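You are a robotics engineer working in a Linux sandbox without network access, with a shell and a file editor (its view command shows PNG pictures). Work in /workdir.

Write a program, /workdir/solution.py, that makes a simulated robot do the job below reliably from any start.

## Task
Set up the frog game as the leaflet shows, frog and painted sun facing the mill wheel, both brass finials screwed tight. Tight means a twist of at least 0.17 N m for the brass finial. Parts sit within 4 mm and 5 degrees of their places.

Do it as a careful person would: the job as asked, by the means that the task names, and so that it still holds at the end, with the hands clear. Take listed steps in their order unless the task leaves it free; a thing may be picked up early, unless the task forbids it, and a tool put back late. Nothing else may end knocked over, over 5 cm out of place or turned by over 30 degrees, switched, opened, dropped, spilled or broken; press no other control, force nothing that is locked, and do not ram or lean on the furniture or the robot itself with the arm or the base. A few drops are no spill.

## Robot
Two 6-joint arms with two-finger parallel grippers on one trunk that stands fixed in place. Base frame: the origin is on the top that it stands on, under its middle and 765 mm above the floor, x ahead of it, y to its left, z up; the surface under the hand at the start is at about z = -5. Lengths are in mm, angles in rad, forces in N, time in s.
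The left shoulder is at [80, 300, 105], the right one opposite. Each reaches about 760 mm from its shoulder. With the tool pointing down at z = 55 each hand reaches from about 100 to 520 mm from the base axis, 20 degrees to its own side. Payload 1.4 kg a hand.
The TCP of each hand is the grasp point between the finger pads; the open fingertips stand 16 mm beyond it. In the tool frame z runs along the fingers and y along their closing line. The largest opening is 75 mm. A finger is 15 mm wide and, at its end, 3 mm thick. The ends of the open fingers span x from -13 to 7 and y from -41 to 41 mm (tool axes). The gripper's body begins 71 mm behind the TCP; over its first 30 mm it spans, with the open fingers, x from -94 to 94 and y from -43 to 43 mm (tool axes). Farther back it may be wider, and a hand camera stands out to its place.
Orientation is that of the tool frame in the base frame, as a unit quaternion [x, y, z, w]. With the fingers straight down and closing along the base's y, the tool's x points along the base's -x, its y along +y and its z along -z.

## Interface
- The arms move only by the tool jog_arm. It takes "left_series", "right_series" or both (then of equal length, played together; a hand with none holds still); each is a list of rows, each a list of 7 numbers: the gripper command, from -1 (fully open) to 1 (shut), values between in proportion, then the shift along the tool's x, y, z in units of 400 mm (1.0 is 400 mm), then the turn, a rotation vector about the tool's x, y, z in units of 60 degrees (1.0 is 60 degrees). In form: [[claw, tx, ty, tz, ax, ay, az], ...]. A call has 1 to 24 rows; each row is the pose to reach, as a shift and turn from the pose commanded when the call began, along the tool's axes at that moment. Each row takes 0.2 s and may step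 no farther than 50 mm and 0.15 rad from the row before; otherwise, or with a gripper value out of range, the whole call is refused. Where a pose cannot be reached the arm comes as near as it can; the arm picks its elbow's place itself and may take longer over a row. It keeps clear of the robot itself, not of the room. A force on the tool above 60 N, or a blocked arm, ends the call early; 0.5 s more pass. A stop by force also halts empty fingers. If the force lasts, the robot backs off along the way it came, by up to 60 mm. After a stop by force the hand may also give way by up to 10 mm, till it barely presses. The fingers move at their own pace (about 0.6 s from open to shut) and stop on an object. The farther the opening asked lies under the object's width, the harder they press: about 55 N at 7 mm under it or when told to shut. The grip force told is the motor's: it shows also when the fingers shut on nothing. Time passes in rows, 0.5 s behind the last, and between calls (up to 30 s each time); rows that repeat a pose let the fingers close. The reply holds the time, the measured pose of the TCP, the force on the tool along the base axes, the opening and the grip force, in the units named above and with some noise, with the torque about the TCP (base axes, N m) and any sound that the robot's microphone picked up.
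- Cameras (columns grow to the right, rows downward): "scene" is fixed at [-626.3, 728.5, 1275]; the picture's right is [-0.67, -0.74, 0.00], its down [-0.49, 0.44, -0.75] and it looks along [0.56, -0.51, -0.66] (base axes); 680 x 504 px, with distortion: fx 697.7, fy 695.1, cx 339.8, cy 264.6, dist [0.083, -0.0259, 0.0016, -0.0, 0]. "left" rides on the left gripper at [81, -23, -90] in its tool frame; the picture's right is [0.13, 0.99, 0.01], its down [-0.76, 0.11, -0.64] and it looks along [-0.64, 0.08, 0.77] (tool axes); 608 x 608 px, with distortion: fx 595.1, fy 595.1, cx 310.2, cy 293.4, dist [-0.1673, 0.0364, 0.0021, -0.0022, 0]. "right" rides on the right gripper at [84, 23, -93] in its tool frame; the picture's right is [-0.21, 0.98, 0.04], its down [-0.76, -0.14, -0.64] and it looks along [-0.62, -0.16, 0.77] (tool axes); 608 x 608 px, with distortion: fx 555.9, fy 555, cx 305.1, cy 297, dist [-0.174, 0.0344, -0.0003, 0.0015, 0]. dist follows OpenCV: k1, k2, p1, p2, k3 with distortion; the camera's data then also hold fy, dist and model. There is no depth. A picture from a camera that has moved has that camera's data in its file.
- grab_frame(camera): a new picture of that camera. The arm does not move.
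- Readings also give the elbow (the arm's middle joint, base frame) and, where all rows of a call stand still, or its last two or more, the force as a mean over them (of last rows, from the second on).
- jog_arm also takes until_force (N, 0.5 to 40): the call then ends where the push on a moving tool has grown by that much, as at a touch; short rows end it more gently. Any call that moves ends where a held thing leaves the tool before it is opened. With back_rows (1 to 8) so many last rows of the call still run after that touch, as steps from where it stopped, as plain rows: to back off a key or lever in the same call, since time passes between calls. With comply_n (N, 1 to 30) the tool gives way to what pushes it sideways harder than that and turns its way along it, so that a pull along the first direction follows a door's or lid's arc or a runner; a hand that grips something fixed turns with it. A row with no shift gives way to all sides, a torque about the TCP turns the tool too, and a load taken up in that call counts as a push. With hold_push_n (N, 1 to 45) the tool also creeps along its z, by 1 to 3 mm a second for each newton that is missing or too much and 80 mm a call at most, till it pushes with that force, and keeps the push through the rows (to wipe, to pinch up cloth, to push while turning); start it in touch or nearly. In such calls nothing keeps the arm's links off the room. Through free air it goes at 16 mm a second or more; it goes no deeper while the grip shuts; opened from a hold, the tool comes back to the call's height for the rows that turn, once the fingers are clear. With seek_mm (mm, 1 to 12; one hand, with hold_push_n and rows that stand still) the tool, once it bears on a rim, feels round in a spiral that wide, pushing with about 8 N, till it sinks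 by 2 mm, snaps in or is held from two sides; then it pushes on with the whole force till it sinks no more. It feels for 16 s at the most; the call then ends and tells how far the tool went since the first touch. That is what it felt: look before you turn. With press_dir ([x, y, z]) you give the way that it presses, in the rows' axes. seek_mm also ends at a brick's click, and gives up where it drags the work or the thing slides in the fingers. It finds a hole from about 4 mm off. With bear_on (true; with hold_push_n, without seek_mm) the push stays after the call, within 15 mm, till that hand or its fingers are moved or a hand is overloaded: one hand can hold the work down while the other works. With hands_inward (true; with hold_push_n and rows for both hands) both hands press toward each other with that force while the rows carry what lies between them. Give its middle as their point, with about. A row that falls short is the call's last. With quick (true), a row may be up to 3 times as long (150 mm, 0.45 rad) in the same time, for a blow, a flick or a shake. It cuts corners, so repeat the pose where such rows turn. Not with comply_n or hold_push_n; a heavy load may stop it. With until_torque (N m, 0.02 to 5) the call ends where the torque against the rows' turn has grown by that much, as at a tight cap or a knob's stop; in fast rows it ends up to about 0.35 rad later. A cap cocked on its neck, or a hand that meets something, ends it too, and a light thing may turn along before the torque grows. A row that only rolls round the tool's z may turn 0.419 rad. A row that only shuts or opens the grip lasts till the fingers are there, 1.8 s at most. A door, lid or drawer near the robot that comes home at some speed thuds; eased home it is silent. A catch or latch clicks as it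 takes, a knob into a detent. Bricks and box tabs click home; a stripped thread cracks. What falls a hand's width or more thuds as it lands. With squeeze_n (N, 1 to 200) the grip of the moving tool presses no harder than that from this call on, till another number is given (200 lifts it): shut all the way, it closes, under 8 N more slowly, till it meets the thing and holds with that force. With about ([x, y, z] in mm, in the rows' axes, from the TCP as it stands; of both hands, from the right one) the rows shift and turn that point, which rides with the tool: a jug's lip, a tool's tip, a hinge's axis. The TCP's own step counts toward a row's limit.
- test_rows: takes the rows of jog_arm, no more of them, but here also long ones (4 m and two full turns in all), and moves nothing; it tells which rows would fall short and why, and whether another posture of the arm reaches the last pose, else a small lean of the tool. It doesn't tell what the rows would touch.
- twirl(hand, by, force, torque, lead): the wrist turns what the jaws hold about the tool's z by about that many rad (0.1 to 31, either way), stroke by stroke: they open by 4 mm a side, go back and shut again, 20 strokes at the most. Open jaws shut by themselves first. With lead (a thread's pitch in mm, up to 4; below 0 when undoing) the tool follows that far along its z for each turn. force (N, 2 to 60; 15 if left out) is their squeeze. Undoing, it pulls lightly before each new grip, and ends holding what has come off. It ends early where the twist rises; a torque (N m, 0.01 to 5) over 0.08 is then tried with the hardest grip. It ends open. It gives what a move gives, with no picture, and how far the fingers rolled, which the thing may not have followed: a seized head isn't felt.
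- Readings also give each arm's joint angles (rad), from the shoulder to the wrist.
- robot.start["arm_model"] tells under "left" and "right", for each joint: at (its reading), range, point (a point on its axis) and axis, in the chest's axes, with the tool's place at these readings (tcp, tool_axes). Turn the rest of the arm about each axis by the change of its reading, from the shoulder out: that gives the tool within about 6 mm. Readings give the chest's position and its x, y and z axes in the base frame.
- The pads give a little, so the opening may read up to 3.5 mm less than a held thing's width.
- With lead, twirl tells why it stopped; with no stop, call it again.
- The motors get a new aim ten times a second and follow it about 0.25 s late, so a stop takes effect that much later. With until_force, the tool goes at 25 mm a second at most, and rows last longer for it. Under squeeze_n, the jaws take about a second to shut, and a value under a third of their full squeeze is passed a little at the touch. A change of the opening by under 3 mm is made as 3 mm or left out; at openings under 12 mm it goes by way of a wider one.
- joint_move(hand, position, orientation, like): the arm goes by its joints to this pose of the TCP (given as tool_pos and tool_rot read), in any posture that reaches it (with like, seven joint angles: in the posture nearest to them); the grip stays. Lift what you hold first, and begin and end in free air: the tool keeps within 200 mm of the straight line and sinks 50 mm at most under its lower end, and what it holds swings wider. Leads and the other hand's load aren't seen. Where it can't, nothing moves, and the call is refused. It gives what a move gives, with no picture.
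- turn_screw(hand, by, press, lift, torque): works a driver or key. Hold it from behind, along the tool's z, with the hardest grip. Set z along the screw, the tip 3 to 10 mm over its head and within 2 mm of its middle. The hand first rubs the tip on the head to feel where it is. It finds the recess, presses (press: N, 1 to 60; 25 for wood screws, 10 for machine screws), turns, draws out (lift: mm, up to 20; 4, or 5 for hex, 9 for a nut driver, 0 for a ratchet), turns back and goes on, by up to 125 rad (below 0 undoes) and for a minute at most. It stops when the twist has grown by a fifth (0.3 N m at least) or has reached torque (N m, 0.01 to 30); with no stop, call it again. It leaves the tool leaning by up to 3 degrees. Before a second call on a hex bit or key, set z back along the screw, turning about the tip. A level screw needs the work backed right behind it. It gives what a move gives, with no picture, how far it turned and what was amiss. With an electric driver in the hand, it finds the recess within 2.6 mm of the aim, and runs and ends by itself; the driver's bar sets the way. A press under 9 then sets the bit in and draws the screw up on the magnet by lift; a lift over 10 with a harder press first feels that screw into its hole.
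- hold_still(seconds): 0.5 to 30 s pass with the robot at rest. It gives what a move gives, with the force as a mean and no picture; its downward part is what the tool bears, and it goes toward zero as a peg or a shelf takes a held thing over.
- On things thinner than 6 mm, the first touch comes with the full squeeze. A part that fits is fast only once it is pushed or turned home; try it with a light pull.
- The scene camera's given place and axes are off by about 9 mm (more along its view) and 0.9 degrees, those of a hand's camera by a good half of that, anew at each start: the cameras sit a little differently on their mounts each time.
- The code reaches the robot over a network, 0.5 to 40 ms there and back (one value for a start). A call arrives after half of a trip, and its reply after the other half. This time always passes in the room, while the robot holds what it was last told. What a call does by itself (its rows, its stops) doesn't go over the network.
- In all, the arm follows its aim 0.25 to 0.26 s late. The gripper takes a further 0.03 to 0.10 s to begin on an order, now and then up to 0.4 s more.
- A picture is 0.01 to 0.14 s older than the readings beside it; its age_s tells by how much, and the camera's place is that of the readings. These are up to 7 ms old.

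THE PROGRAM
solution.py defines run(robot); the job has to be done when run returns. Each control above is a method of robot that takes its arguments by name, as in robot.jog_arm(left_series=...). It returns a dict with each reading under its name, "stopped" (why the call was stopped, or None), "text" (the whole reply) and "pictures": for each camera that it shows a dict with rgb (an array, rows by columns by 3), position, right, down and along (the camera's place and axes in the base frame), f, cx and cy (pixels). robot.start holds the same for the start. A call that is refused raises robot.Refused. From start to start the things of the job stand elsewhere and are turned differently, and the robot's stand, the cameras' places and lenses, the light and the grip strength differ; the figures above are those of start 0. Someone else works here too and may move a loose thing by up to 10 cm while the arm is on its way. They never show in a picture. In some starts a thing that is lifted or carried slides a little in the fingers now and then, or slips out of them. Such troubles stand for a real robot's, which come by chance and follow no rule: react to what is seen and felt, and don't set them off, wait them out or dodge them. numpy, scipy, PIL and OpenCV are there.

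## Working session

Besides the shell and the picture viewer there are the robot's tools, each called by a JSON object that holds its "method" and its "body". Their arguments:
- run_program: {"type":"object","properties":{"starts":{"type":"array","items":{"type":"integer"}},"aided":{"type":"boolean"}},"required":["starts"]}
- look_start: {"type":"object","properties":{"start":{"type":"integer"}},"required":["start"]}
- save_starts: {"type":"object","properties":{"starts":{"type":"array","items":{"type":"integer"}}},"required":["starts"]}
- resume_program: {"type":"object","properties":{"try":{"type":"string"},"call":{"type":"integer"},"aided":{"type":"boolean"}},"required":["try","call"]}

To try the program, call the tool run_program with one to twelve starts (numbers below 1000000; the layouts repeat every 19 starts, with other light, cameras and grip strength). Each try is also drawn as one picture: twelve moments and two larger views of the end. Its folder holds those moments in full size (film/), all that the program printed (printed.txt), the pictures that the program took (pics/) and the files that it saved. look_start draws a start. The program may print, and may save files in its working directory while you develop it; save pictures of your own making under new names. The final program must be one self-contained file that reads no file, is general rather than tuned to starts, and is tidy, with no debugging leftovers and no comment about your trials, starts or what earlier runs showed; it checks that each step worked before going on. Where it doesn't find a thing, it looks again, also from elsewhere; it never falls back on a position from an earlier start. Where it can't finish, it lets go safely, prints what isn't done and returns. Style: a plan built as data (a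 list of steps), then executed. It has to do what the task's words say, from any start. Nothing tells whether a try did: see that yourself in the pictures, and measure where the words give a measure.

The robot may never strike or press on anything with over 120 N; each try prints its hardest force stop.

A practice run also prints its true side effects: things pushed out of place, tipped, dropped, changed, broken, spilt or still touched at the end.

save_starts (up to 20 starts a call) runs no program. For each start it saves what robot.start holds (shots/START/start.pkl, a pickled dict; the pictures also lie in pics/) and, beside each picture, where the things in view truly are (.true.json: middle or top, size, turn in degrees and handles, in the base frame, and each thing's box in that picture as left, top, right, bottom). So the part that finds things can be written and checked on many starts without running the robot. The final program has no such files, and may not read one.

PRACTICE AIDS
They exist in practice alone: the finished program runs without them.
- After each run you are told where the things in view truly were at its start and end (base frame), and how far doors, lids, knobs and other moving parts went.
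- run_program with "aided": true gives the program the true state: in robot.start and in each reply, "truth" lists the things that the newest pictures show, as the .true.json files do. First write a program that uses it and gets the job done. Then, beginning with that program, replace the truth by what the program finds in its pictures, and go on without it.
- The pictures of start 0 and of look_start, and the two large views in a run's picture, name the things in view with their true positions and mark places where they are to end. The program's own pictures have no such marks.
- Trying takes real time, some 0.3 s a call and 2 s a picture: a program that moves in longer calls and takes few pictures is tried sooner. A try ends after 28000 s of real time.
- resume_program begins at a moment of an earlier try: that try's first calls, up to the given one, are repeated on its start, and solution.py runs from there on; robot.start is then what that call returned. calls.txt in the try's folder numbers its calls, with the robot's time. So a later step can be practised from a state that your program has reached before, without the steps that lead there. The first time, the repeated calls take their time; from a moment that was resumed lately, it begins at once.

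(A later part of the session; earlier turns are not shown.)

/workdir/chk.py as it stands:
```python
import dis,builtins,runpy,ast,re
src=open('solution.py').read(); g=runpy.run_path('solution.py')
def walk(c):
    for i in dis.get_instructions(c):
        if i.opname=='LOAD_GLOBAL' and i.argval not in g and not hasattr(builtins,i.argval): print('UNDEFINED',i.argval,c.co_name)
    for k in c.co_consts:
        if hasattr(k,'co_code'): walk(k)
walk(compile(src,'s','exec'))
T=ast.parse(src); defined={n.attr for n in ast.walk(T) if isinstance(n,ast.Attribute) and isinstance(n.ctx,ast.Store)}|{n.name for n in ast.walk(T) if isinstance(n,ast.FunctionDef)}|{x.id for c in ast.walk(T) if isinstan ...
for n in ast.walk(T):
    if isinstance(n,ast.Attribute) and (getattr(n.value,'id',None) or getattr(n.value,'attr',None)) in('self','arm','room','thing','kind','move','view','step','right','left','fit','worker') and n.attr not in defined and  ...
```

```bash
cd /workdir && ls && wc -l src/*.py dev.py ex20.py solution.py && cat ex20.py && cat ex13.py && cat b.sh
```

```text
__pycache__
b.sh
ba.pkl
ba.py
bad.sh
cabfit.py
cam.py
chk.py
crops.py
dev.py
e1.py
e2.py
e3.py
ed.py
ex1.py
ex10.py
ex11.py
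ex12.py
ex13.py
ex14.py
ex15.py
ex16.py
ex17.py
ex18.py
ex19.py
ex2.py
ex20.py
ex3.py
ex4.py
ex5.py
ex6.py
ex7.py
ex8.py
ex9.py
exhead.py
fitall.py
frogpose.pkl
kcal.py
kcal2.py
kcal3.py
kin.py
lg.sh
lib.py
mfit.py
mon.sh
mon.txt
mont.py
mv.py
par.sh
pics
runs
shots
sim.py
solution.py
src
src_ctx10
src_ctx11
src_ctx5
src_ctx9
start0
sv
t1.py
t10.py
t11.py
t12.py
t13.py
t14.py
t15.py
t16.py
t17.py
t18.py
t19.py
t2.py
t20.py
t21.py
t22.py
t23.py
t24.py
t25.py
t26.py
t27.py
t28.py
t29.py
t3.py
t30.py
t31.py
t32.py
t33.py
t34.py
t35.py
t36.py
t37.py
t38.py
t39.py
t4.py
t40.py
t41.py
t42.py
t43.py
t44.py
t45.py
t46.py
t47.py
t48.py
t49.py
t5.py
t50.py
t51.py
t52.py
t53.py
t54.py
t55.py
t56.py
t57.py
t58.py
t59.py
t6.py
t60.py
t61.py
t62.py
t63.py
t64.py
t65.py
t66.py
t67.py
t68.py
t69.py
t7.py
t70.py
t71.py
t72.py
t73.py
t74.py
t75.py
t76.py
t77.py
t78.py
t79.py
t8.py
t80.py
t81.py
t82.py
t83.py
t84.py
t9.py
tab.py
tr.py
tru.py
v
vw.py
   115 src/a_base.py
   254 src/b_cam.py
   207 src/b_solid.py
   214 src/c_parts.py
   291 src/d_arm.py
   367 src/e_room.py
   230 src/f_find.py
   289 src/g_scout.py
   404 src/h_fit.py
   168 src/i_job.py
    69 dev.py
     5 ex20.py
  2613 solution.py
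  5226 total
def main(robot):
    w=fresh(robot)
    for k in (6,7): w.carry_out(PLAN[k])
    mark(w,'step 8'); st=PLAN[8]; th=w.loose('panel'); w.examine(th); move,_,_=w.choose(st,th); trace(' move',move.cost,move.pick.cost)
    w.take(th,move); w.stand_by(w.right); w.look(w.left,w.room.of('rack')[0].middle,330)
def main(robot):
    steps(fresh(robot),range(13))
cd /workdir; cat src/[a-x]_*.py dev.py $1 > solution.py; python3 chk.py
```

{"method": "run_program", "body": {"starts": [95,114,133,87,106,125], "aided": true}}

```text
start 95: the program ran to its end; ended at 630 s after 285 calls; force stops 0; side effects: sp back is still touched; picture: runs/056_start95/film.png
truly, at the start (base frame, mm): frog game cabinet middle [431.0, -191.0, 26.0], turned -88.0 degrees; grooved post middle [227.0, -6.0, 73.0], turned 93.0 degrees; side fence middle [289.0, 118.0, 59.0], turned -86.0 degrees; mill fork middle [364.0, -384.0, 30.0], turned -88.0 degrees; arched bridge middle [200.0, -593.0, 9.0], turned -137.0 degrees; grooved post middle [367.0, 3.0, 73.0], turned 94.0 degrees; side fence middle [293.0, 58.0, 59.0], turned -86.0 degrees; mill fork middle [358.0, -420.0, 29.0], turned 8.0 degrees; arched bridge middle [337.0, -570.0, 12.0], turned 53.0 degrees; sun panel middle [295.0, 172.0, 70.0], turned -171.0 degrees; mill wheel middle [505.0, -529.0, 20.0], turned -81.0 degrees; brass frog middle [258.0, -418.0, 38.0], turned 92.0 degrees; brass finial middle [513.0, -435.0, 20.0], turned 106.0 degrees; brass finial middle [231.0, -364.0, 20.0], turned 125.0 degrees; unsealed sauce bottle middle [527.0, 358.0, 102.0], turned 55.0 degrees; frog board middle [357.0, -474.0, 11.0], turned -88.0 degrees
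truly, at the end (base frame, mm): frog game cabinet middle [431.0, -191.0, 26.0], turned -88.0 degrees; grooved post middle [546.0, -312.0, 97.0], turned 3.0 degrees; side fence middle [284.0, 118.0, 59.0], turned -86.0 degrees; arched bridge middle [200.0, -593.0, 9.0], turned -137.0 degrees; grooved post middle [536.0, -62.0, 97.0], turned 93.0 degrees; side fence middle [289.0, 59.0, 59.0], turned -86.0 degrees; arched bridge middle [337.0, -570.0, 12.0], turned 53.0 degrees; sun panel middle [212.0, -287.0, 207.0], turned -176.0 degrees; mill wheel middle [505.0, -529.0, 20.0], turned -81.0 degrees; brass frog middle [258.0, -418.0, 38.0], turned 92.0 degrees; brass finial middle [513.0, -435.0, 20.0], turned 106.0 degrees; brass finial middle [231.0, -364.0, 20.0], turned 125.0 degrees; fence board middle [287.0, 89.0, 14.0], turned -86.0 degrees; unsealed sauce bottle middle [527.0, 358.0, 102.0], turned 55.0 degrees; crown capper middle [347.0, 511.0, 180.0], turned 2.0 degrees; frog board middle [357.0, -474.0, 11.0], turned -88.0 degrees
truly, parts that move: capper bell slides from 0 (shut) to 20 (open) mm: -0 at the start, -0 to -0 on the way, -0 at the end

start 114: the program ran to its end; ended at 663 s after 309 calls; force stops 0; side effects: sp back is still touched; picture: runs/056_start114/film.png
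truly, at the start (base frame, mm): frog game cabinet middle [431.0, -191.0, 26.0], turned -88.0 degrees; grooved post middle [228.0, -6.0, 73.0], turned 91.0 degrees; side fence middle [289.0, 118.0, 59.0], turned -86.0 degrees; mill fork middle [364.0, -384.0, 30.0], turned -88.0 degrees; arched bridge middle [172.0, -598.0, 7.0], turned -117.0 degrees; grooved post middle [367.0, 3.0, 73.0], turned 94.0 degrees; side fence middle [293.0, 58.0, 59.0], turned -86.0 degrees; mill fork middle [358.0, -420.0, 29.0], turned 8.0 degrees; arched bridge middle [337.0, -570.0, 12.0], turned 53.0 degrees; sun panel middle [295.0, 172.0, 70.0], turned -171.0 degrees; mill wheel middle [502.0, -530.0, 20.0], turned -81.0 degrees; brass frog middle [258.0, -418.0, 38.0], turned 92.0 degrees; brass finial middle [513.0, -435.0, 20.0], turned 106.0 degrees; brass finial middle [231.0, -364.0, 20.0], turned 125.0 degrees; unsealed sauce bottle middle [527.0, 358.0, 102.0], turned 55.0 degrees; frog board middle [357.0, -474.0, 11.0], turned -88.0 degrees
truly, at the end (base frame, mm): frog game cabinet middle [431.0, -191.0, 26.0], turned -88.0 degrees; grooved post middle [546.0, -311.0, 97.0], turned 2.0 degrees; side fence middle [287.0, 116.0, 59.0], turned -86.0 degrees; arched bridge middle [172.0, -598.0, 7.0], turned -117.0 degrees; grooved post middle [536.0, -62.0, 97.0], turned 2.0 degrees; side fence middle [291.0, 56.0, 59.0], turned -86.0 degrees; arched bridge middle [337.0, -570.0, 12.0], turned 53.0 degrees; sun panel middle [210.0, -290.0, 209.0], turned -177.0 degrees; mill wheel middle [502.0, -530.0, 20.0], turned -81.0 degrees; brass finial middle [513.0, -435.0, 20.0], turned 106.0 degrees; brass finial middle [231.0, -364.0, 20.0], turned 125.0 degrees;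 fence board middle [289.0, 86.0, 14.0], turned -86.0 degrees; frog board middle [357.0, -474.0, 11.0], turned -88.0 degrees; capper bell middle [347.0, 496.0, 260.0], slid to -0.0 (shut 0.0, open 20.0); unsealed sauce bottle middle [527.0, 358.0, 102.0], turned 55.0 degrees; crown capper middle [347.0, 511.0, 180.0], turned 2.0 degrees
truly, parts that move: capper bell slides from 0 (shut) to 20 (open) mm: -0 at the start, -0 to -0 on the way, -0 at the end

start 133: the program ran to its end; ended at 634 s after 291 calls; force stops 0; side effects: sp back is still touched; picture: runs/056_start133/film.png
truly, at the start (base frame, mm): frog game cabinet middle [431.0, -191.0, 26.0], turned -88.0 degrees; grooved post middle [227.0, -6.0, 73.0], turned 91.0 degrees; side fence middle [289.0, 118.0, 59.0], turned -86.0 degrees; mill fork middle [364.0, -384.0, 30.0], turned -88.0 degrees; arched bridge middle [196.0, -594.0, 10.0], turned -134.0 degrees; grooved post middle [367.0, 3.0, 73.0], turned 94.0 degrees; side fence middle [293.0, 58.0, 59.0], turned -86.0 degrees; mill fork middle [358.0, -420.0, 29.0], turned 8.0 degrees; arched bridge middle [337.0, -570.0, 12.0], turned 53.0 degrees; sun panel middle [295.0, 172.0, 70.0], turned -171.0 degrees; mill wheel middle [505.0, -529.0, 20.0], turned -81.0 degrees; brass frog middle [258.0, -418.0, 38.0], turned 92.0 degrees; brass finial middle [513.0, -435.0, 20.0], turned 106.0 degrees; brass finial middle [231.0, -364.0, 20.0], turned 125.0 degrees; unsealed sauce bottle middle [527.0, 358.0, 102.0], turned 55.0 degrees; frog board middle [357.0, -474.0, 11.0], turned -88.0 degrees
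truly, at the end (base frame, mm): frog game cabinet middle [431.0, -191.0, 26.0], turned -88.0 degrees; grooved post middle [546.0, -312.0, 97.0], turned 2.0 degrees; side fence middle [281.0, 117.0, 59.0], turned -85.0 degrees; arched bridge middle [196.0, -594.0, 10.0], turned -134.0 degrees; grooved post middle [536.0, -61.0, 97.0], turned 2.0 degrees; side fence middle [287.0, 57.0, 59.0], turned -85.0 degrees; arched bridge middle [337.0, -570.0, 12.0], turned 53.0 degrees; sun panel middle [211.0, -292.0, 209.0], turned -176.0 degrees; mill wheel middle [505.0, -529.0, 20.0], turned -81.0 degrees; brass frog middle [258.0, -418.0, 38.0], turned 92.0 degrees; brass finial middle [513.0, -435.0, 20.0], turned 106.0 degrees; brass finial middle [231.0, -364.0, 20.0], turned 125.0 degrees; fence board middle [285.0, 87.0, 14.0], turned -85.0 degrees; capper bell middle [347.0, 496.0, 260.0], slid to -0.0 (shut 0.0, open 20.0); crown capper middle [347.0, 511.0, 180.0], turned 2.0 degrees; unsealed sauce bottle middle [527.0, 358.0, 102.0], turned 55.0 degrees
truly, parts that move: capper bell slides from 0 (shut) to 20 (open) mm: -0 at the start, -0 to -0 on the way, -0 at the end

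start 87: the program ran to its end; ended at 612 s after 293 calls; force stops 0; side effects: sp back is still touched; picture: runs/056_start87/film.png
truly, at the start (base frame, mm): frog game cabinet middle [424.0, -223.0, 21.0], turned -90.0 degrees; grooved post middle [263.0, -29.0, 69.0], turned 9.0 degrees; side fence middle [324.0, 95.0, 55.0], turned -86.0 degrees; mill fork middle [360.0, -429.0, 25.0], turned -88.0 degrees; arched bridge middle [161.0, -589.0, 15.0], turned 88.0 degrees; grooved post middle [403.0, -20.0, 69.0], turned 90.0 degrees; side fence middle [328.0, 35.0, 55.0], turned -86.0 degrees; mill fork middle [362.0, -511.0, 24.0], turned -7.0 degrees; arched bridge middle [307.0, -439.0, 7.0], turned -91.0 degrees; sun panel middle [331.0, 147.0, 65.0], turned 178.0 degrees; mill wheel middle [485.0, -604.0, 15.0], turned -96.0 degrees; brass frog middle [356.0, -573.0, 33.0], turned -106.0 degrees; brass finial middle [502.0, -424.0, 15.0], turned -60.0 degrees; brass finial middle [225.0, -403.0, 15.0], turned -132.0 degrees; unsealed sauce bottle middle [554.0, 317.0, 97.0], turned -55.0 degrees; crown capper middle [378.0, 482.0, 175.0], turned 0.0 degrees
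truly, at the end (base frame, mm): frog game cabinet middle [424.0, -223.0, 21.0], turned -90.0 degrees; grooved post middle [533.0, -348.0, 93.0], turned -90.0 degrees; side fence middle [324.0, 95.0, 55.0], turned -86.0 degrees; mill fork middle [360.0, -429.0, 25.0], turned -88.0 degrees; arched bridge middle [161.0, -589.0, 15.0], turned 88.0 degrees; grooved post middle [535.0, -99.0, 93.0], turned 0.0 degrees; side fence middle [328.0, 35.0, 55.0], turned -86.0 degrees; sun panel middle [253.0, -292.0, 242.0], turned 3.0 degrees; mill wheel middle [485.0, -604.0, 15.0], turned -96.0 degrees; brass finial middle [502.0, -424.0, 15.0], turned -60.0 degrees; brass finial middle [225.0, -403.0, 15.0], turned -132.0 degrees; fence board middle [326.0, 65.0, 10.0], turned -86.0 degrees; frog board middle [352.0, -519.0, 7.0], turned -89.0 degrees; unsealed sauce bottle middle [554.0, 317.0, 97.0], turned -55.0 degrees
truly, parts that move: capper bell slides from 0 (shut) to 20 (open) mm: -0 at the start, -0 to -0 on the way, -0 at the end

start 106: the program ran to its end; ended at 631 s after 292 calls; force stops 0; side effects: sp back is still touched; picture: runs/056_start106/film.png
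truly, at the start (base frame, mm): frog game cabinet middle [424.0, -223.0, 21.0], turned -90.0 degrees; grooved post middle [263.0, -29.0, 69.0], turned 9.0 degrees; side fence middle [324.0, 95.0, 55.0], turned -86.0 degrees; mill fork middle [360.0, -429.0, 25.0], turned -88.0 degrees; arched bridge middle [161.0, -589.0, 15.0], turned 88.0 degrees; grooved post middle [403.0, -20.0, 69.0], turned 90.0 degrees; side fence middle [328.0, 35.0, 55.0], turned -86.0 degrees; mill fork middle [362.0, -511.0, 24.0], turned -7.0 degrees; arched bridge middle [307.0, -439.0, 7.0], turned -91.0 degrees; sun panel middle [331.0, 147.0, 65.0], turned 178.0 degrees; mill wheel middle [485.0, -604.0, 15.0], turned -96.0 degrees; brass frog middle [356.0, -573.0, 33.0], turned -106.0 degrees; brass finial middle [502.0, -424.0, 15.0], turned -60.0 degrees; brass finial middle [225.0, -403.0, 15.0], turned -132.0 degrees; unsealed sauce bottle middle [554.0, 317.0, 97.0], turned -55.0 degrees; crown capper middle [378.0, 482.0, 175.0], turned 0.0 degrees
truly, at the end (base frame, mm): frog game cabinet middle [424.0, -223.0, 21.0], turned -90.0 degrees; grooved post middle [534.0, -349.0, 93.0], turned -90.0 degrees; side fence middle [323.0, 96.0, 55.0], turned -86.0 degrees; mill fork middle [360.0, -429.0, 25.0], turned -88.0 degrees; arched bridge middle [161.0, -589.0, 15.0], turned 88.0 degrees; grooved post middle [535.0, -99.0, 93.0], turned -1.0 degrees; side fence middle [327.0, 36.0, 55.0], turned -86.0 degrees; mill fork middle [362.0, -511.0, 24.0], turned -7.0 degrees; arched bridge middle [307.0, -439.0, 7.0], turned -91.0 degrees; sun panel middle [247.0, -293.0, 242.0], turned 2.0 degrees; mill wheel middle [485.0, -604.0, 15.0], turned -96.0 degrees; brass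 frog middle [356.0, -573.0, 33.0], turned -106.0 degrees; brass finial middle [502.0, -424.0, 15.0], turned -60.0 degrees; brass finial middle [225.0, -403.0, 15.0], turned -132.0 degrees; fence board middle [325.0, 66.0, 10.0], turned -86.0 degrees; frog board middle [352.0, -519.0, 7.0], turned -89.0 degrees
truly, parts that move: capper bell slides from 0 (shut) to 20 (open) mm: -0 at the start, -0 to -0 on the way, -0 at the end

start 125: the program ran to its end; ended at 650 s after 294 calls; force stops 0; side effects: sp back is still touched; picture: runs/056_start125/film.png
truly, at the start (base frame, mm): frog game cabinet middle [424.0, -223.0, 21.0], turned -90.0 degrees; grooved post middle [263.0, -29.0, 69.0], turned 9.0 degrees; side fence middle [324.0, 95.0, 55.0], turned -86.0 degrees; mill fork middle [360.0, -429.0, 25.0], turned -88.0 degrees; arched bridge middle [161.0, -589.0, 15.0], turned 88.0 degrees; grooved post middle [403.0, -20.0, 69.0], turned 90.0 degrees; side fence middle [328.0, 35.0, 55.0], turned -86.0 degrees; mill fork middle [362.0, -511.0, 24.0], turned -7.0 degrees; arched bridge middle [307.0, -439.0, 7.0], turned -91.0 degrees; sun panel middle [331.0, 147.0, 65.0], turned 178.0 degrees; mill wheel middle [485.0, -604.0, 15.0], turned -96.0 degrees; brass frog middle [356.0, -573.0, 33.0], turned -106.0 degrees; brass finial middle [502.0, -424.0, 15.0], turned -60.0 degrees; brass finial middle [225.0, -403.0, 15.0], turned -132.0 degrees; unsealed sauce bottle middle [554.0, 317.0, 97.0], turned -55.0 degrees; crown capper middle [378.0, 482.0, 175.0], turned 0.0 degrees
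truly, at the end (base frame, mm): frog game cabinet middle [424.0, -223.0, 21.0], turned -90.0 degrees; grooved post middle [533.0, -349.0, 93.0], turned -90.0 degrees; side fence middle [323.0, 95.0, 55.0], turned -86.0 degrees; mill fork middle [360.0, -429.0, 25.0], turned -88.0 degrees; arched bridge middle [161.0, -589.0, 15.0], turned 88.0 degrees; grooved post middle [535.0, -98.0, 93.0], turned 89.0 degrees; side fence middle [327.0, 35.0, 55.0], turned -86.0 degrees; arched bridge middle [307.0, -439.0, 7.0], turned -91.0 degrees; sun panel middle [250.0, -292.0, 243.0], turned 2.0 degrees; mill wheel middle [485.0, -604.0, 15.0], turned -96.0 degrees; brass finial middle [502.0, -424.0, 15.0], turned -60.0 degrees; brass finial middle [225.0, -403.0, 15.0], turned -132.0 degrees; fence board middle [325.0, 65.0, 10.0], turned -86.0 degrees; frog board middle [352.0, -519.0, 7.0], turned -89.0 degrees; unsealed sauce bottle middle [554.0, 317.0, 97.0], turned -55.0 degrees; crown capper middle [378.0, 482.0, 175.0], turned 0.0 degrees
truly, parts that move: capper bell slides from 0 (shut) to 20 (open) mm: -0 at the start, -0 to -0 on the way, -0 at the end
```

```bash
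cd /workdir && cat src/h_fit.py src/i_job.py dev.py
```

```text
# ---------------------------------------------------------------- handling the parts

KNOB, KNOB_WIDTH, THREAD_PITCH = 21.0, 25, 1.4
FENCE_CORNER, FENCE_TAB = 132.3 * X, -12.0 * Z


def in_place(thing, goal, slack=1.0):
    """Whether a thing fills the shape that it would have at a goal, a little more closely than the task asks."""
    solid, off = thing.kind.solid, inv(goal) @ thing.pose
    moved = apply(off, solid.middle) - solid.middle
    return (np.linalg.norm(goal[:3, :3] @ moved * [1, 1, 1.4]) < slack * 3.4
            and solid.distance(apply(off, solid.corners) - moved).max() < slack * (0.6 + 2.5 * DEG * solid.radius))


def leaning(angle, height):
    """The panel over its seat, with its top leaning toward the sun's side."""
    return shift(0, 0, height) @ turn(X, -angle)


def rearing(angle, height, back=2.0):
    """A fence over its seat, with its tall end raised."""
    return shift(-back, 0, height) @ about(FENCE_CORNER, turn(Y, -angle))


class Fitter(Scout):
    """Takes parts with the right hand and fits them while the left hand watches.

    Seats, and the poses that a held part is steered through, are in the cabinet's frame.
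    """

    taken_from = None

    # ------------------------------------------------------------ taking and leaving

    def take(self, thing, move):
        arm, kind = self.right, thing.kind
        grip = move.grip @ move.pick.skew
        arm.set_width(move.width + move.pick.spare)
        self.travel_to(arm, thing.pose @ grip @ shift(0, 0, -APPROACH))
        arm.settle(thing.pose @ grip @ shift(0, 0, -APPROACH), PAD * Z, 1.0, 2)
        view, doubt, screens = self.picture(arm), spread_about(grip, spread(1.0, 0.6)), self.room.screens(thing.middle, [thing])
        starts = [shift(view.pose[:3, :3] @ off) @ thing.pose for off in block((-2.5, 0, 2.5), (-2.5, 0, 2.5), [0])]
        fit = max((fit_solid([view], kind.solid, thing.pose, doubt, screens, (12, 8, 5, 3, 2, 2), 0.1, start)
                   for start in starts), key=lambda f: f.score)
        trace(' take', kind.name, move.width, fit.score, fit.shown, (inv(thing.pose @ grip) @ fit.pose @ grip)[:3, 3])
        keep_fit([view], kind.name, fit)
        if fit.score < 0.3 and fit.shown > 30:
            raise Trouble(f"the {kind.name} has moved")
        thing.pose = fit.pose
        arm.glide([thing.pose @ grip], 9.0, 2)
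        off = apply(inv(thing.pose @ grip) @ arm.tool, PAD * Z) - PAD * Z
        if np.linalg.norm(off) < 5:
            arm.grip(0, squeeze_n=200)
        trace('  shut', arm.width, off)
        if not -4.9 < arm.width - move.width < 3.1:
            self.let_go(move.width + move.pick.spare)
            raise Trouble(f"the fingers missed the {kind.name}")
        arm.load, arm.held, self.taken_from = thing, shift(-off[0], 0, -off[2]) @ inv(move.grip), thing.pose
        gripped = arm.tool
        if not (self.rock_out() if self.room.jammed(thing) else self.lift()):
            arm.glide([gripped], 5.0)
            self.let_go(move.width + move.pick.spare)
            raise Trouble(f"the {kind.name} is stuck")

    def unwedge(self):
        """Frees a panel that is jammed in one slot of the rack because its other end stands beside the other slot.

        That end, the lower one, is raised above its slot, as far as the arm reaches.
        """
        arm, panel = self.right, self.taken_from
        side = np.sign(panel[2, 0])
        tools = [shift(2 * Z) @ panel @ about((70 * side, 0, 10), turn(Y, side * angle * DEG)) @ inv(arm.held)
                 for angle in range(0, 15, 2)]
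        arm.glide([tool for tool in tools if arm.solve(tool)[1] > 0], 4.0, 2, 1.0 * Z)
        trace('  unwedged', arm.solve(tools)[1], arm.tool[:3, 3] - tools[-1][:3, 3], rotvec(arm.tool @ inv(tools[-1])) / DEG)

    def rock_out(self):
        """Rocks a jammed fork in its holder, pulling against the board's weight.  Gives whether it came free."""
        arm, fork = self.right, self.right.load.pose
        rocking = np.array([about(apply(fork, -7 * Z), turn(fork[:3, 0], angle * DEG)) @ arm.tool
                            for angle in (10, -10, 10, -10, 10, -10, 0)])
        for height in np.arange(0, 60, 2).clip(None, 28):
            arm.glide(shift(0, 0, height) @ rocking, 24.0, 2, 1.5 * Z)
            trace('  rock', height, arm.tool[2, 3] - rocking[-1, 2, 3] - height, arm.width)
            if height >= 24 and arm.tool[2, 3] > rocking[-1, 2, 3] + height - 0.5:
                return True
        return False

    def lift(self):
        """Raises the held part, twisting it to and fro and pulling harder where it sticks.  Gives whether it came free."""
        arm, kind = self.right, self.right.load.kind
        top, middle = shift(0, 0, kind.rise) @ arm.tool, arm.load.middle
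        twists = [about(middle, turn(Z, angle * DEG)) @ top for angle in (4, -4, 3, -3, 1.5)]
        for pull in (0, 0.5, 1.5, 3, 4.5, 7) if kind.small else (0, 0.5, 1, 1.5, 2, 2):
            if kind.name == "panel" and 1 * DEG < abs(self.taken_from[2, 0]) < 5 * DEG:
                self.unwedge()
            arm.glide([tool for tool in twists if pull and arm.solve(tool)[1] > -0.05] + [top], 8.0, 2, pull * Z)
            trace('  lift', pull, arm.tool[:3, 3] - top[:3, 3])
            if not kind.small:
                arm.shake(top)  # Without the pull, a rack that hangs on draws the hand down.
                trace('  bare', arm.tool[:3, 3] - top[:3, 3], arm.width)
            if arm.tool[2, 3] > top[2, 3] - (7 if kind.small else 10):
                arm.burden = pull * kind.small
                arm.weigh()
                trace('  weight', arm.burden, arm.width)
                return True
        return False

    def let_go(self, width):
        """Opens the fingers and draws them back."""
        arm = self.right
        arm.load = None
        arm.relax()
        arm.grip(width, squeeze_n=200)
        back = arm.tool @ shift(0, 0, -APPROACH)
        axis = unit(np.cross(back[:3, 3] - arm.base, Z))
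        arm.glide([about(back[:3, 3], turn(axis, arm.least_turn(back, back[:3, 3], axis))) @ back])

    def set_down(self, tool):
        arm = self.right
        self.travel_to(arm, shift(0, 0, arm.load.kind.rise) @ tool)
        arm.settle(shift(0, 0, arm.load.kind.rise) @ tool, PAD * Z, 1.5, 2)
        arm.glide([shift(0, 0, -3) @ tool], 4.0, 2, -arm.burden * Z)
        trace('  set down', arm.tool[:3, 3] - tool[:3, 3])
        self.let_go(arm.width + 12)

    # ------------------------------------------------------------ steering a held part

    def holding(self, pose):
        """The pose of the tool that holds the part at a pose."""
        return self.cabinet.pose @ pose @ inv(self.right.held)

    def miss(self, pose, point):
        """How far a point of the held part is from where a pose puts it."""
        return apply(inv(self.cabinet.pose) @ self.right.tool @ self.right.held, point) - apply(pose, point)

    def locate_load(self, views, spans, mark=None):
        """Corrects the pose of the held part to where the views show it against the cabinet.

        Till it fits well, it is sought in ever wider spans, as if swung about the closing line, and at last
        about any axis.  Gives the fit's weight.
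        """
        arm, thing = self.right, self.right.load
        wobbles = [0.1 if self.anchor(view, mark) else 1.5 if view.arm is arm else 6.0 for view in views]
        best = Fit(thing.pose, 0.0, 0.0)
        for span, axes, give in [(span, [Y], 0.15) for span in spans] + [(spans[-1], [X, Y, Z], 0.3)]:
            swings = np.arange(-int(span / 1.5), int(span / 1.5) + 1) * 3 / thing.kind.solid.radius
            poses = [arm.tool @ about(PAD * Z, turn(axis, swing)) @ arm.held for swing in swings for axis in axes]
            doubt = spread_about(inv(arm.held) @ shift(PAD * Z), min(span, 6) * spread(0.5, (give, 0.5, give)))
            fit = find_solid(views, thing.kind.solid, poses, span, doubt, self.room.screens(thing.middle, [thing]), wobbles)
            trace('   locate', span, wobbles, fit.score, int(fit.shown), fit.pose[:3, 3] - thing.pose[:3, 3], rotvec(inv(arm.tool) @ fit.pose @ inv(arm.held)) / DEG, np.abs(fit.slips).max(initial=0))
            keep_fit(views, thing.kind.name, fit)
            if fit.weight > best.weight + 0.08:
                best = fit
            if best.weight > 0.6:
                break
        if best.weight > 0.35:
            thing.pose, arm.held = best.pose, inv(arm.tool) @ best.pose
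        return best.weight

    def approach(self, pose, tip, mark=None):
        """Brings the held part to a pose and finds it there from three sides; the left hand stays to watch."""
        arm, held, point = self.right, self.right.held, apply(pose, tip) * [0.9, 0.9, 0.6]
        self.travel_to(arm, self.holding(pose))
        views, best_place = [self.watch(self.left, point, 260)], self.left.joints
        views.append(self.watch(self.left, point, 260, views))
        if self.move_cabinet(views, 6):
            raise Trouble("the cabinet has moved")
        if self.locate_load(views + [self.picture(arm)], (3, 8, 15), mark) < 0.4:
            raise Trouble(f"the {arm.load.kind.name} is not to be seen in the fingers")
        if np.greater(gap(inv(held), inv(arm.held)), (8, 5 * DEG)).any():
            raise Trouble(f"the {arm.load.kind.name} has slid in the fingers")
        self.travel(self.left, best_place)
        arm.glide([self.holding(pose)], 5.0)

    def hover(self, pose, tip, mark=None):
        """Holds the part still at a pose, with its tip true to half a millimetre."""
        arm = self.right
        arm.glide([self.holding(pose)], 5.0)
        for _ in range(5):
            arm.settle(self.holding(pose), apply(arm.held, tip), 0.7, 3)
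            self.locate_load([self.picture(a) for a in self.arms], (1, 8), mark)
            trace('  hover', self.miss(pose, tip), rotvec(arm.tool @ inv(self.holding(pose))) / DEG)
            if np.linalg.norm(self.miss(pose, tip) * [1, 1, 0.2]) < 0.6:
                break

    def dip(self, mouth, tip, depth):
        """Lowers the hovering part till its tip would be `depth` below the mouth of its seat."""
        arm = self.right
        for height in (3, 1, -2, -depth):
            aim = self.holding(shift(0, 0, height) @ mouth)
            arm.glide([aim], 2.0)
            arm.trim(aim, apply(arm.held, tip), np.full(3, 0.5 * (height > 0)))
        trace('  dip', self.miss(mouth, tip))

    def enter(self, mouth, tip, mark=None, sunk=3.0, before=0):
        """Gets the tip of the held part into its seat, aiming a millimetre aside the second time.

        At the pose `mouth` the tip is level with the seat's rim.
        """
        self.approach(shift(-before, 0, 10) @ mouth, tip, mark)
        for aim in (mouth, shift(*unit(self.room.random.normal(size=2)), 0) @ mouth):
            self.hover(shift(0, 0, 6) @ aim, tip, mark)
            self.dip(aim, tip, 6)
            for size, swing in ((0.6, 0), (1.0, 0), (0.6, 2), (0.6, -2), (0, 0)):
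                if self.miss(mouth, tip)[2] < -sunk:
                    return
                twisted = about(apply(mouth, tip), turn(Z, swing / self.right.load.kind.solid.radius))
                self.right.shake(self.holding(shift(0, 0, -6) @ twisted @ mouth), size)
                trace('  shaken', self.miss(mouth, tip))
            self.right.glide([self.holding(shift(0, 0, 10) @ mouth)], 5.0)
        raise Trouble(f"the {self.right.load.kind.name} finds no way into its seat")

    def lower(self, seat):
        """Takes the entered part down till it stops, wiggling and pushing it where it binds."""
        arm, stuck = self.right, 0
        height = self.miss(seat, np.zeros(3))[2]
        while stuck < (4 if height > 1 else 1):
            aim = self.holding(shift(0, 0, max(height - 7, -4)) @ seat)
            if stuck or height < 4:
                arm.shake(aim, 1.0, -(1 + 2 * stuck) * Z)
            else:
                arm.glide([aim], 4.0)
            now = self.miss(seat, np.zeros(3))[2]
            height, stuck = now, stuck + 1 if now > height - 2 else 0
        trace('  lowered', stuck, self.miss(seat, np.zeros(3)), rotvec(arm.tool @ inv(self.holding(seat))) / DEG)
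        self.let_go(arm.width + 12)

    # ------------------------------------------------------------ the ways in which parts go in

    def plug(self, seat):
        """Sets a part's peg, pins or axle straight down into its seat."""
        arm, depth = self.right, self.right.load.kind.depth
        joints, room = arm.solve(self.holding(seat))
        if room < 0 or self.room.clearance(arm, joints, arm.width + 6, [arm.load]) < -4:
            raise Trouble(f"the {arm.load.kind.name} sits too far askew in the fingers")
        self.enter(shift(0, 0, depth) @ seat, -depth * seat[2, :3])
        self.lower(seat)

    def post_at(self, seat):
        return min(self.room.of("post"), key=lambda post: gap(post.pose, self.cabinet.pose @ seat)[0])

    def slide_fence(self, seat):
        """Sets the tall end's corner into the post's groove, levels the fence on the way down, and plugs its tab."""
        arm = self.right
        corner = apply(self.cabinet.pose @ seat @ rearing(0, 110), FENCE_CORNER)
        angle = max(6 * DEG, arm.least_turn(self.holding(seat @ rearing(0, 110)), corner, -self.cabinet.pose[:3, 1]))
        self.enter(seat @ rearing(angle, POST_HEIGHT), FENCE_CORNER, self.post_at(seat), before=12)
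        for share, height in ((1, 80), (0.7, 60), (0.3, 40), (0, 22)):
            arm.glide([self.holding(seat @ rearing(share * angle, height, -2))], 5.0)
            trace('  slide', angle / DEG, self.miss(seat @ rearing(share * angle, height, 0), FENCE_CORNER))
        self.enter(seat @ shift(-FENCE_TAB), FENCE_TAB)
        self.lower(seat)

    def slide_panel(self, seat):
        """Rests the leaning panel in the mouths of both grooves, since the hand can't hold it upright so high."""
        arm, ends = self.right, mirrored(115 * X + 3 * Y, X)
        over = self.cabinet.pose @ seat @ leaning(0, 112)
        lean = max(16 * DEG, arm.least_turn(over @ inv(arm.held), over[:3, 3], -over[:3, 0]))
        self.approach(shift(-18 * X) @ seat @ leaning(lean, 112), np.zeros(3))
        for aside in (0, 1, -1, 2, -2):
            self.hover(seat @ shift(aside * X) @ leaning(lean, 108), np.zeros(3))
            self.dip(seat @ shift(aside * X) @ leaning(lean, 102), np.zeros(3), 10)
            arm.shake(self.holding(seat @ leaning(lean, 92)))
            trace('  ends', lean / DEG, *self.miss(seat, ends))
            if self.miss(seat, ends)[:, 2].max() < POST_HEIGHT - 2.5:
                mark(self, 'mouths')
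                return self.erect_panel(seat, lean)
            arm.glide([self.holding(seat @ leaning(lean, 112))], 5.0)
        raise Trouble("the panel finds no way into the grooves")

    def erect_panel(self, seat, lean):
        """Stands the leaning panel up between the loosened fingers, and lets it down the grooves in a light grip."""
< truncated lines 276-339 >
...lace = np.argmin([gap(arm.tool, tool)[1] for tool in tools])
            raise Trouble("the finial does not go tight")
        finally:
            self.let_go(KNOB_WIDTH + 12)

    def side_pull(self, aim):
        """How far the gripped finial has drawn the hand from its aim, along the closing line."""
        arm = self.right
        off = apply(arm.tool, PAD * Z) - apply(aim, PAD * Z)
        if abs(arm.width - KNOB_WIDTH) > 4 or np.linalg.norm(off[:2]) > 10:
            trace('  off', arm.width, off)
            raise Trouble("the fingers are off the finial")
        return off @ arm.tool[:3, 1]

    def tighten(self, tools):
        """Twists the finial in the hardest grip.  Gives whether it held the hand back by well over the twist asked for."""
        arm, middle = self.right, len(tools) // 2
        arm.grip(KNOB_WIDTH + 10)
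        arm.glide(tools[:middle - 3:-1], 44.0)
        arm.shake(tools[middle - 2])
        arm.grip(0, squeeze_n=200)
        for angle in range(3, 28, 2):
            arm.glide([about(apply(tools[0], PAD * Z), turn(Z, -angle * DEG)) @ tools[middle - 2]], 5.0, 1)
            trace('  tighten', angle, self.lag() / DEG, arm.torque)
            if self.lag() > 2.2 * DEG or (angle > 4 and self.lag() < 0.9 * DEG):
                break
        return self.lag() > 2.2 * DEG


# ---------------------------------------------------------------- the plan

@dataclass
class Way:
    """How a part goes in: the Fitter's method, the poses against its seat of which the hand must reach one
    with a firm grip, and those against that one which it must reach as well."""
    method: object
    goals: tuple = (np.eye(4),)
    above: tuple = ()


@dataclass
class Step:
    words: str
    part: str
    seat: np.ndarray
    way: Way


PLUG, SCREW = Way(Fitter.plug), Way(Fitter.set_on_stud)
BETWEEN_POSTS = Way(Fitter.slide_panel, [leaning(a * DEG, 92) for a in range(18, 52, 3)], [20])
DOWN_THE_POST = Way(Fitter.slide_fence, above=[24, rearing(24 * DEG, 110)])
PLAN = [
    Step("the frog, facing the mill wheel", "frog", shift(0, 0, 0), PLUG),
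    Step("the right mill fork", "fork", shift(-85, -27, 0), PLUG),
    Step("the left mill fork", "fork", shift(-85, 27, 0), PLUG),
    Step("the mill wheel", "wheel", shift(-85, 0, 24), PLUG),
    Step("the right bridge", "bridge", shift(-85, -80, 0) @ turn(Z, 90 * DEG), PLUG),
    Step("the left bridge", "bridge", shift(-85, 80, 0) @ turn(Z, 90 * DEG), PLUG),
    Step("the right post", "post", shift(110, -125, 0), PLUG),
    Step("the left post", "post", shift(110, 125, 0), PLUG),
    Step("the panel, its sun facing the mill wheel", "panel", shift(110, 0, 0) @ turn(Z, 90 * DEG), BETWEEN_POSTS),
    Step("the right fence", "fence", shift(-30, -125, 0), DOWN_THE_POST),
    Step("the left fence", "fence", shift(-30, 125, 0), DOWN_THE_POST),
    Step("the right finial, screwed tight", "finial", shift(110, -125, POST_HEIGHT), SCREW),
    Step("the left finial, screwed tight", "finial", shift(110, 125, POST_HEIGHT), SCREW),
]


# ---------------------------------------------------------------- carrying it out

ATTEMPTS = 12


class Worker(Fitter):
    """Carries out steps, checks them and tries again where they fail."""

    def loose(self, name):
        """A part of a kind that is not yet in its place."""
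        things = [thing for thing in self.room.of(name) if thing.seat is None]
        if not things:
            return self.seek(name, [*self.room.of("board"), self.cabinet][0].middle)
        return min(things, key=lambda t: np.linalg.norm(t.middle - self.right.base) - 10 * self.room.level(t.middle))

    def sight(self, thing, seat, views):
        """Fits a part to the views, starting from a seat."""
        thing.pose = goal = self.cabinet.pose @ seat
        fit = find_solid(views, thing.kind.solid, goal, 4, spread(1.0, 1.0), self.room.screens(thing.middle, [thing]))
        thing.pose = fit.pose
        trace(' sits', thing.kind.name, ''.join(v.arm.name[0] for v in views), fit.weight, int(fit.shown), in_place(thing, goal), (inv(goal) @ fit.pose)[:3, 3], rotvec(inv(goal) @ fit.pose) / DEG)
        keep_fit(views, thing.kind.name, fit)
        return fit

    def sits(self, thing, seat):
        """Whether the cameras, as they stand, show a part in a seat."""
        views = [view for view in map(self.picture, self.arms) if self.anchor(view)]
        return self.sight(thing, seat, views).weight > 0.45 and in_place(thing, self.cabinet.pose @ seat)

    def put_aside(self, thing):
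        """Moves a part away from the board, onto the bare table."""
        self.examine(thing)
        stops = [stop for stop in self.room.stops(self.right, thing, thing.rests, 4) if not self.room.by_board(stop[:3, 3])]
        move = stops and self.room.next_move(self.right, thing, np.array(stops), [thing.kind.rise])
        if move:
            self.take(thing, move)
            self.set_down(move.pose @ move.grip)

    def choose(self, step, thing):
        """The next move of a part, the step whose seat it makes for, and that seat as the part will be turned in it.

        Where no grips bring it to its own seat, it goes to the free one of its fellow, to be gripped anew there.
        """
        free = [s for s in PLAN if s.part == step.part and all(t.seat is not s.seat for t in self.room.things)]
        for aim in sorted(free, key=lambda s: s is not step):
            seats = [aim.seat @ twin for twin in thing.kind.twins]
            goals = np.array([self.cabinet.pose @ seat @ goal for goal in aim.way.goals for seat in seats])
            move = self.room.next_move(self.right, thing, goals, aim.way.above or [thing.kind.rise])
            if move:
                return move, aim, None if move.goal is None else seats[move.goal % len(seats)]
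        raise Trouble(f"no grip brings the {step.part} to its place")

    def attempt(self, step, thing):
        """Takes a part one move nearer to its seat.  Gives whether it is seen to sit there."""
        self.examine(thing)
        if step.way is SCREW and gap(thing.pose, self.cabinet.pose @ step.seat)[0] < 1.5 * STUD:
            self.screw_down(thing, step.seat)
            self.examine(thing)
            return in_place(thing, self.cabinet.pose @ step.seat)
        if in_place(thing, self.cabinet.pose @ step.seat):
            return True
        for wheel in self.room.of("wheel"):
            if self.room.jammed(thing) and self.room.by_board(wheel.middle):
                self.put_aside(wheel)  # It would roll off the shaken board.
        move, aim, seat = self.choose(step, thing)
        trace(' move', move.goal, move.cost, move.pick.cost, aim.words)
        with self.room.trying(thing.pose @ move.grip):
            self.take(thing, move)
        with self.room.trying(move.pose @ move.grip):
            if seat is None:
                self.set_down(move.pose @ move.grip)
                return False
            mark(self, 'held')
            self.fit(step.way, seat)
        return aim is step and step.way is not SCREW and self.sits(thing, step.seat)

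    def fit(self, way, seat):
        """Fits the held part, beginning anew where that is cut short while the hand still holds it."""
        for tries_left in reversed(range(4 if self.right.load.kind.small else 7)):
            try:
                return way.method(self, seat)
            except Trouble as trouble:
                trace('AGAIN', trouble)
                if isinstance(trouble, Lost) or not (self.right.load and tries_left):
                    raise
                self.stand_by(self.left)

    def free_hand(self):
        """Puts down what the hand still holds: at a free place, or else where it was taken from."""
        arm = self.right
        if arm.load:
            self.stand_by(self.left)
            tool = self.room.way_down(arm) if arm.load.kind.small else None
            self.set_down(self.taken_from @ inv(arm.held) if tool is None else tool)

    def miss_part(self, thing, seat):
        """Strikes a lost part from the room, and notes where it may stand: where it last stood, or in its seat."""
        stood = self.taken_from if thing is self.right.load else thing.pose
        self.room.things.remove(thing)
        self.room.haunts = [Thing(thing.kind, pose) for pose in (stood, self.cabinet.pose @ seat)]
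        if thing is self.right.load:
            with contextlib.suppress(Trouble):
                self.let_go(OPEN_WIDTH / 2)

    def carry_out(self, step):
        thing, missing, why = None, None, "it does not go in"
        self.room.shunned.clear()
        for _ in range(ATTEMPTS):
            try:
                self.free_hand()
                if missing:
                    found = self.seek(missing.kind.name, missing.middle)
                    thing, missing = found if missing is thing else thing, None
                thing = thing or self.loose(step.part)
                if self.attempt(step, thing):
                    thing.seat, thing.pose = step.seat, self.cabinet.pose @ step.seat
                    return
            except Lost as lost:
                trace('LOST', lost)
                missing, why = lost.thing, lost
                self.miss_part(missing, step.seat)
            except Trouble as trouble:
                trace('TROUBLE', trouble)
                why = trouble
        raise Trouble(why)

    def work_off(self, to_do):
        """Carries out a list of steps in order, striking each from it once it is done."""
        while to_do:
            self.carry_out(to_do[0])
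            to_do.pop(0)

    def review(self, plan):
        """Looks the game over from several sides.  Gives the steps whose parts are seen to have left their seats."""
        views, undone = [], []
        self.stand_by(self.left)
        for _ in range(4):
            views.append(self.watch(self.right, 30 * Z, 380, views, 0.45))
            self.anchor(views[-1])
        for step in plan:
            thing, = (thing for thing in self.room.things if thing.seat is step.seat)
            fit = self.sight(thing, step.seat, views)
            thing.pose = self.cabinet.pose @ step.seat
            if fit.shown > 150 and fit.score < 0.33:
                thing.seat = None
                undone.append(step)
        return undone

    def park(self):
        for action in (self.free_hand, lambda: self.stand_by(self.left), lambda: self.stand_by(self.right)):
            with contextlib.suppress(Trouble):
                action()


def run(robot):
    worker, to_do = Worker(robot), list(PLAN)
    try:
        worker.calibrate()
        worker.take_stock()
        worker.work_off(to_do)
        to_do += worker.review(PLAN)
        worker.work_off(to_do)
    except Exception as trouble:
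        print(f"Stopped: {trouble}.")
    worker.park()
    print("Not done: " + "; ".join(step.words for step in to_do) if to_do else "The frog game is set up.")

import pickle, time, sys, traceback
np.set_printoptions(precision=2, suppress=True, linewidth=200)
def undump(name):
    out,kw=pickle.load(open(name,'rb')); V=[]
    for d in out:
        v=View.__new__(View); v.__dict__.update(d); v.cache={}; v.arm=None; v.screens=[]; V.append(v)
    return V,kw
SEATS=[(s.part,s.seat) for s in PLAN]
LOG=sys.stdout; SPY=None; META=None
def trace(*a):
    def f(x):
        if isinstance(x,(float,np.floating)): return '%.2f'%x
        if isinstance(x,tuple): return '('+' '.join(map(f,x))+')'
        if isinstance(x,np.ndarray) and x.ndim==1: return '['+' '.join('%.1f'%y for y in x)+']'
        return str(x)
    LOG.write(('%d '%SPY.n if SPY else '')+' '.join(map(f,a))+'\n'); LOG.flush()
def slim(v):
    d={k:x for k,x in v.__dict__.items() if k not in('cache','arm','screens','rgb')}; d['hand']=v.arm.name; d['tools']=[s[1] for s in v.screens]; d['widths']=[a.width for a in (W_[0].arms if W_ else []) if a is not v.arm]; return d
def keep(*a):
    if META: pickle.dump(a,META); META.flush()
def keep_view(v): v.n=SPY.n if SPY else 0; keep('view',v.n,slim(v))
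def keep_fit(views,name,fit): keep('fit',SPY.n if SPY else 0,[slim(v) for v in views],name,fit.pose,fit.slips,fit.score,[(t.kind.name,t.pose) for t in W_[0].room.things] if W_ else [])
ARMKEYS=('held','burden','droop','offset','sag','play','stand','mount','told_mount','finger_mount','lash','claw','commanded')
W_=[]
def save_state(w,name):
    pickle.dump(dict(arms={a.name:{k:getattr(a,k) for k in ARMKEYS} for a in w.arms},things=[(t.kind.name,t.pose,t.seat) for t in w.room.things],zones=w.room.zones,table=w.room.table,home=w.taken_from,
      loads={a.name:(w.room.things.index(a.load),a.held) for a in w.arms if a.load}),open(name,'wb'))
def mark(w,tag):
    if SPY: save_state(w,'s%d.pkl'%SPY.n); trace('##',tag)
def load_state(w,name):
    s=pickle.load(open(name,'rb'))
    for a in w.arms: a.__dict__.update(s['arms'][a.name]); a.motors=None; a.note(w.robot.start)
    w.room.things=[Thing(KINDS[n],p,None if q is None else [x.seat for x in PLAN if x.part==n and np.allclose(x.seat,q,atol=2)][0]) for n,p,q in s['things']]; w.room.zones=s['zones']; w.room.table=s['table']; w.cabinet=w.room.of('cabinet')[0]; w.taken_from=s.get('home')
    for a in w.arms:
        if a.name in s['loads']: i,h=s['loads'][a.name]; a.load,a.held=w.room.things[i],h
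class Spy:
    def __init__(s,robot): s.robot=robot; s.start=robot.start; s.Refused=robot.Refused; s.n=0
    def __getattr__(s,name):
        def call(**k):
            r=getattr(s.robot,name)(**k); s.n+=1
            odd=[l[:200] for l in r['text'].split('\n') if 'reach' in l or l.strip() and not l.startswith(('left','right','time_s','chest','truth','picture','Picture'))] if name!='grab_frame' else []
            if odd or r['stopped']: trace('!',str(r['stopped'])[:90],odd if not r['stopped'] else odd[1:])
            if name=='grab_frame' and 'truth' in r: keep('truth',s.n,[{k:t.get(k) for k in('name','centre','yaw','tilt','foot_top_z')} for t in r['truth']])
            return r
        return call
def run(robot):
    global LOG,SPY,META
    robot=SPY=Spy(robot); LOG=open('log.txt','w'); META=open('meta.pkl','wb')
    try: main(robot)
    except Exception: trace(traceback.format_exc()); print(traceback.format_exc()[-100:])
def resumed(robot,name):
    robot.start['pictures']=pickle.load(open('/workdir/shots/0/start.pkl','rb'))['pictures']
    w=Worker(robot); load_state(w,'/workdir/runs/'+name); W_.append(w)
    n=name.split('/s')[-1][:-4]; SPY.n=int(n) if n.isdigit() else 0
    return w
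def fresh(robot):
    w=Worker(robot); W_.append(w); w.calibrate(); w.take_stock(); return w
def steps(w,which,go_on=False):
    for k in which:
        mark(w,'step %d %s'%(k,PLAN[k].part))
        try: w.carry_out(PLAN[k])
        except Trouble as e:
            trace('FAILED',k,e); print('FAILED',k,e)
            if not go_on: break
    else:
        if k==12:
            mark(w,'review'); u=[s.words for s in w.review(PLAN)]; trace('REVIEW',u); print('review',u)
    mark(w,'end'); w.park()
```

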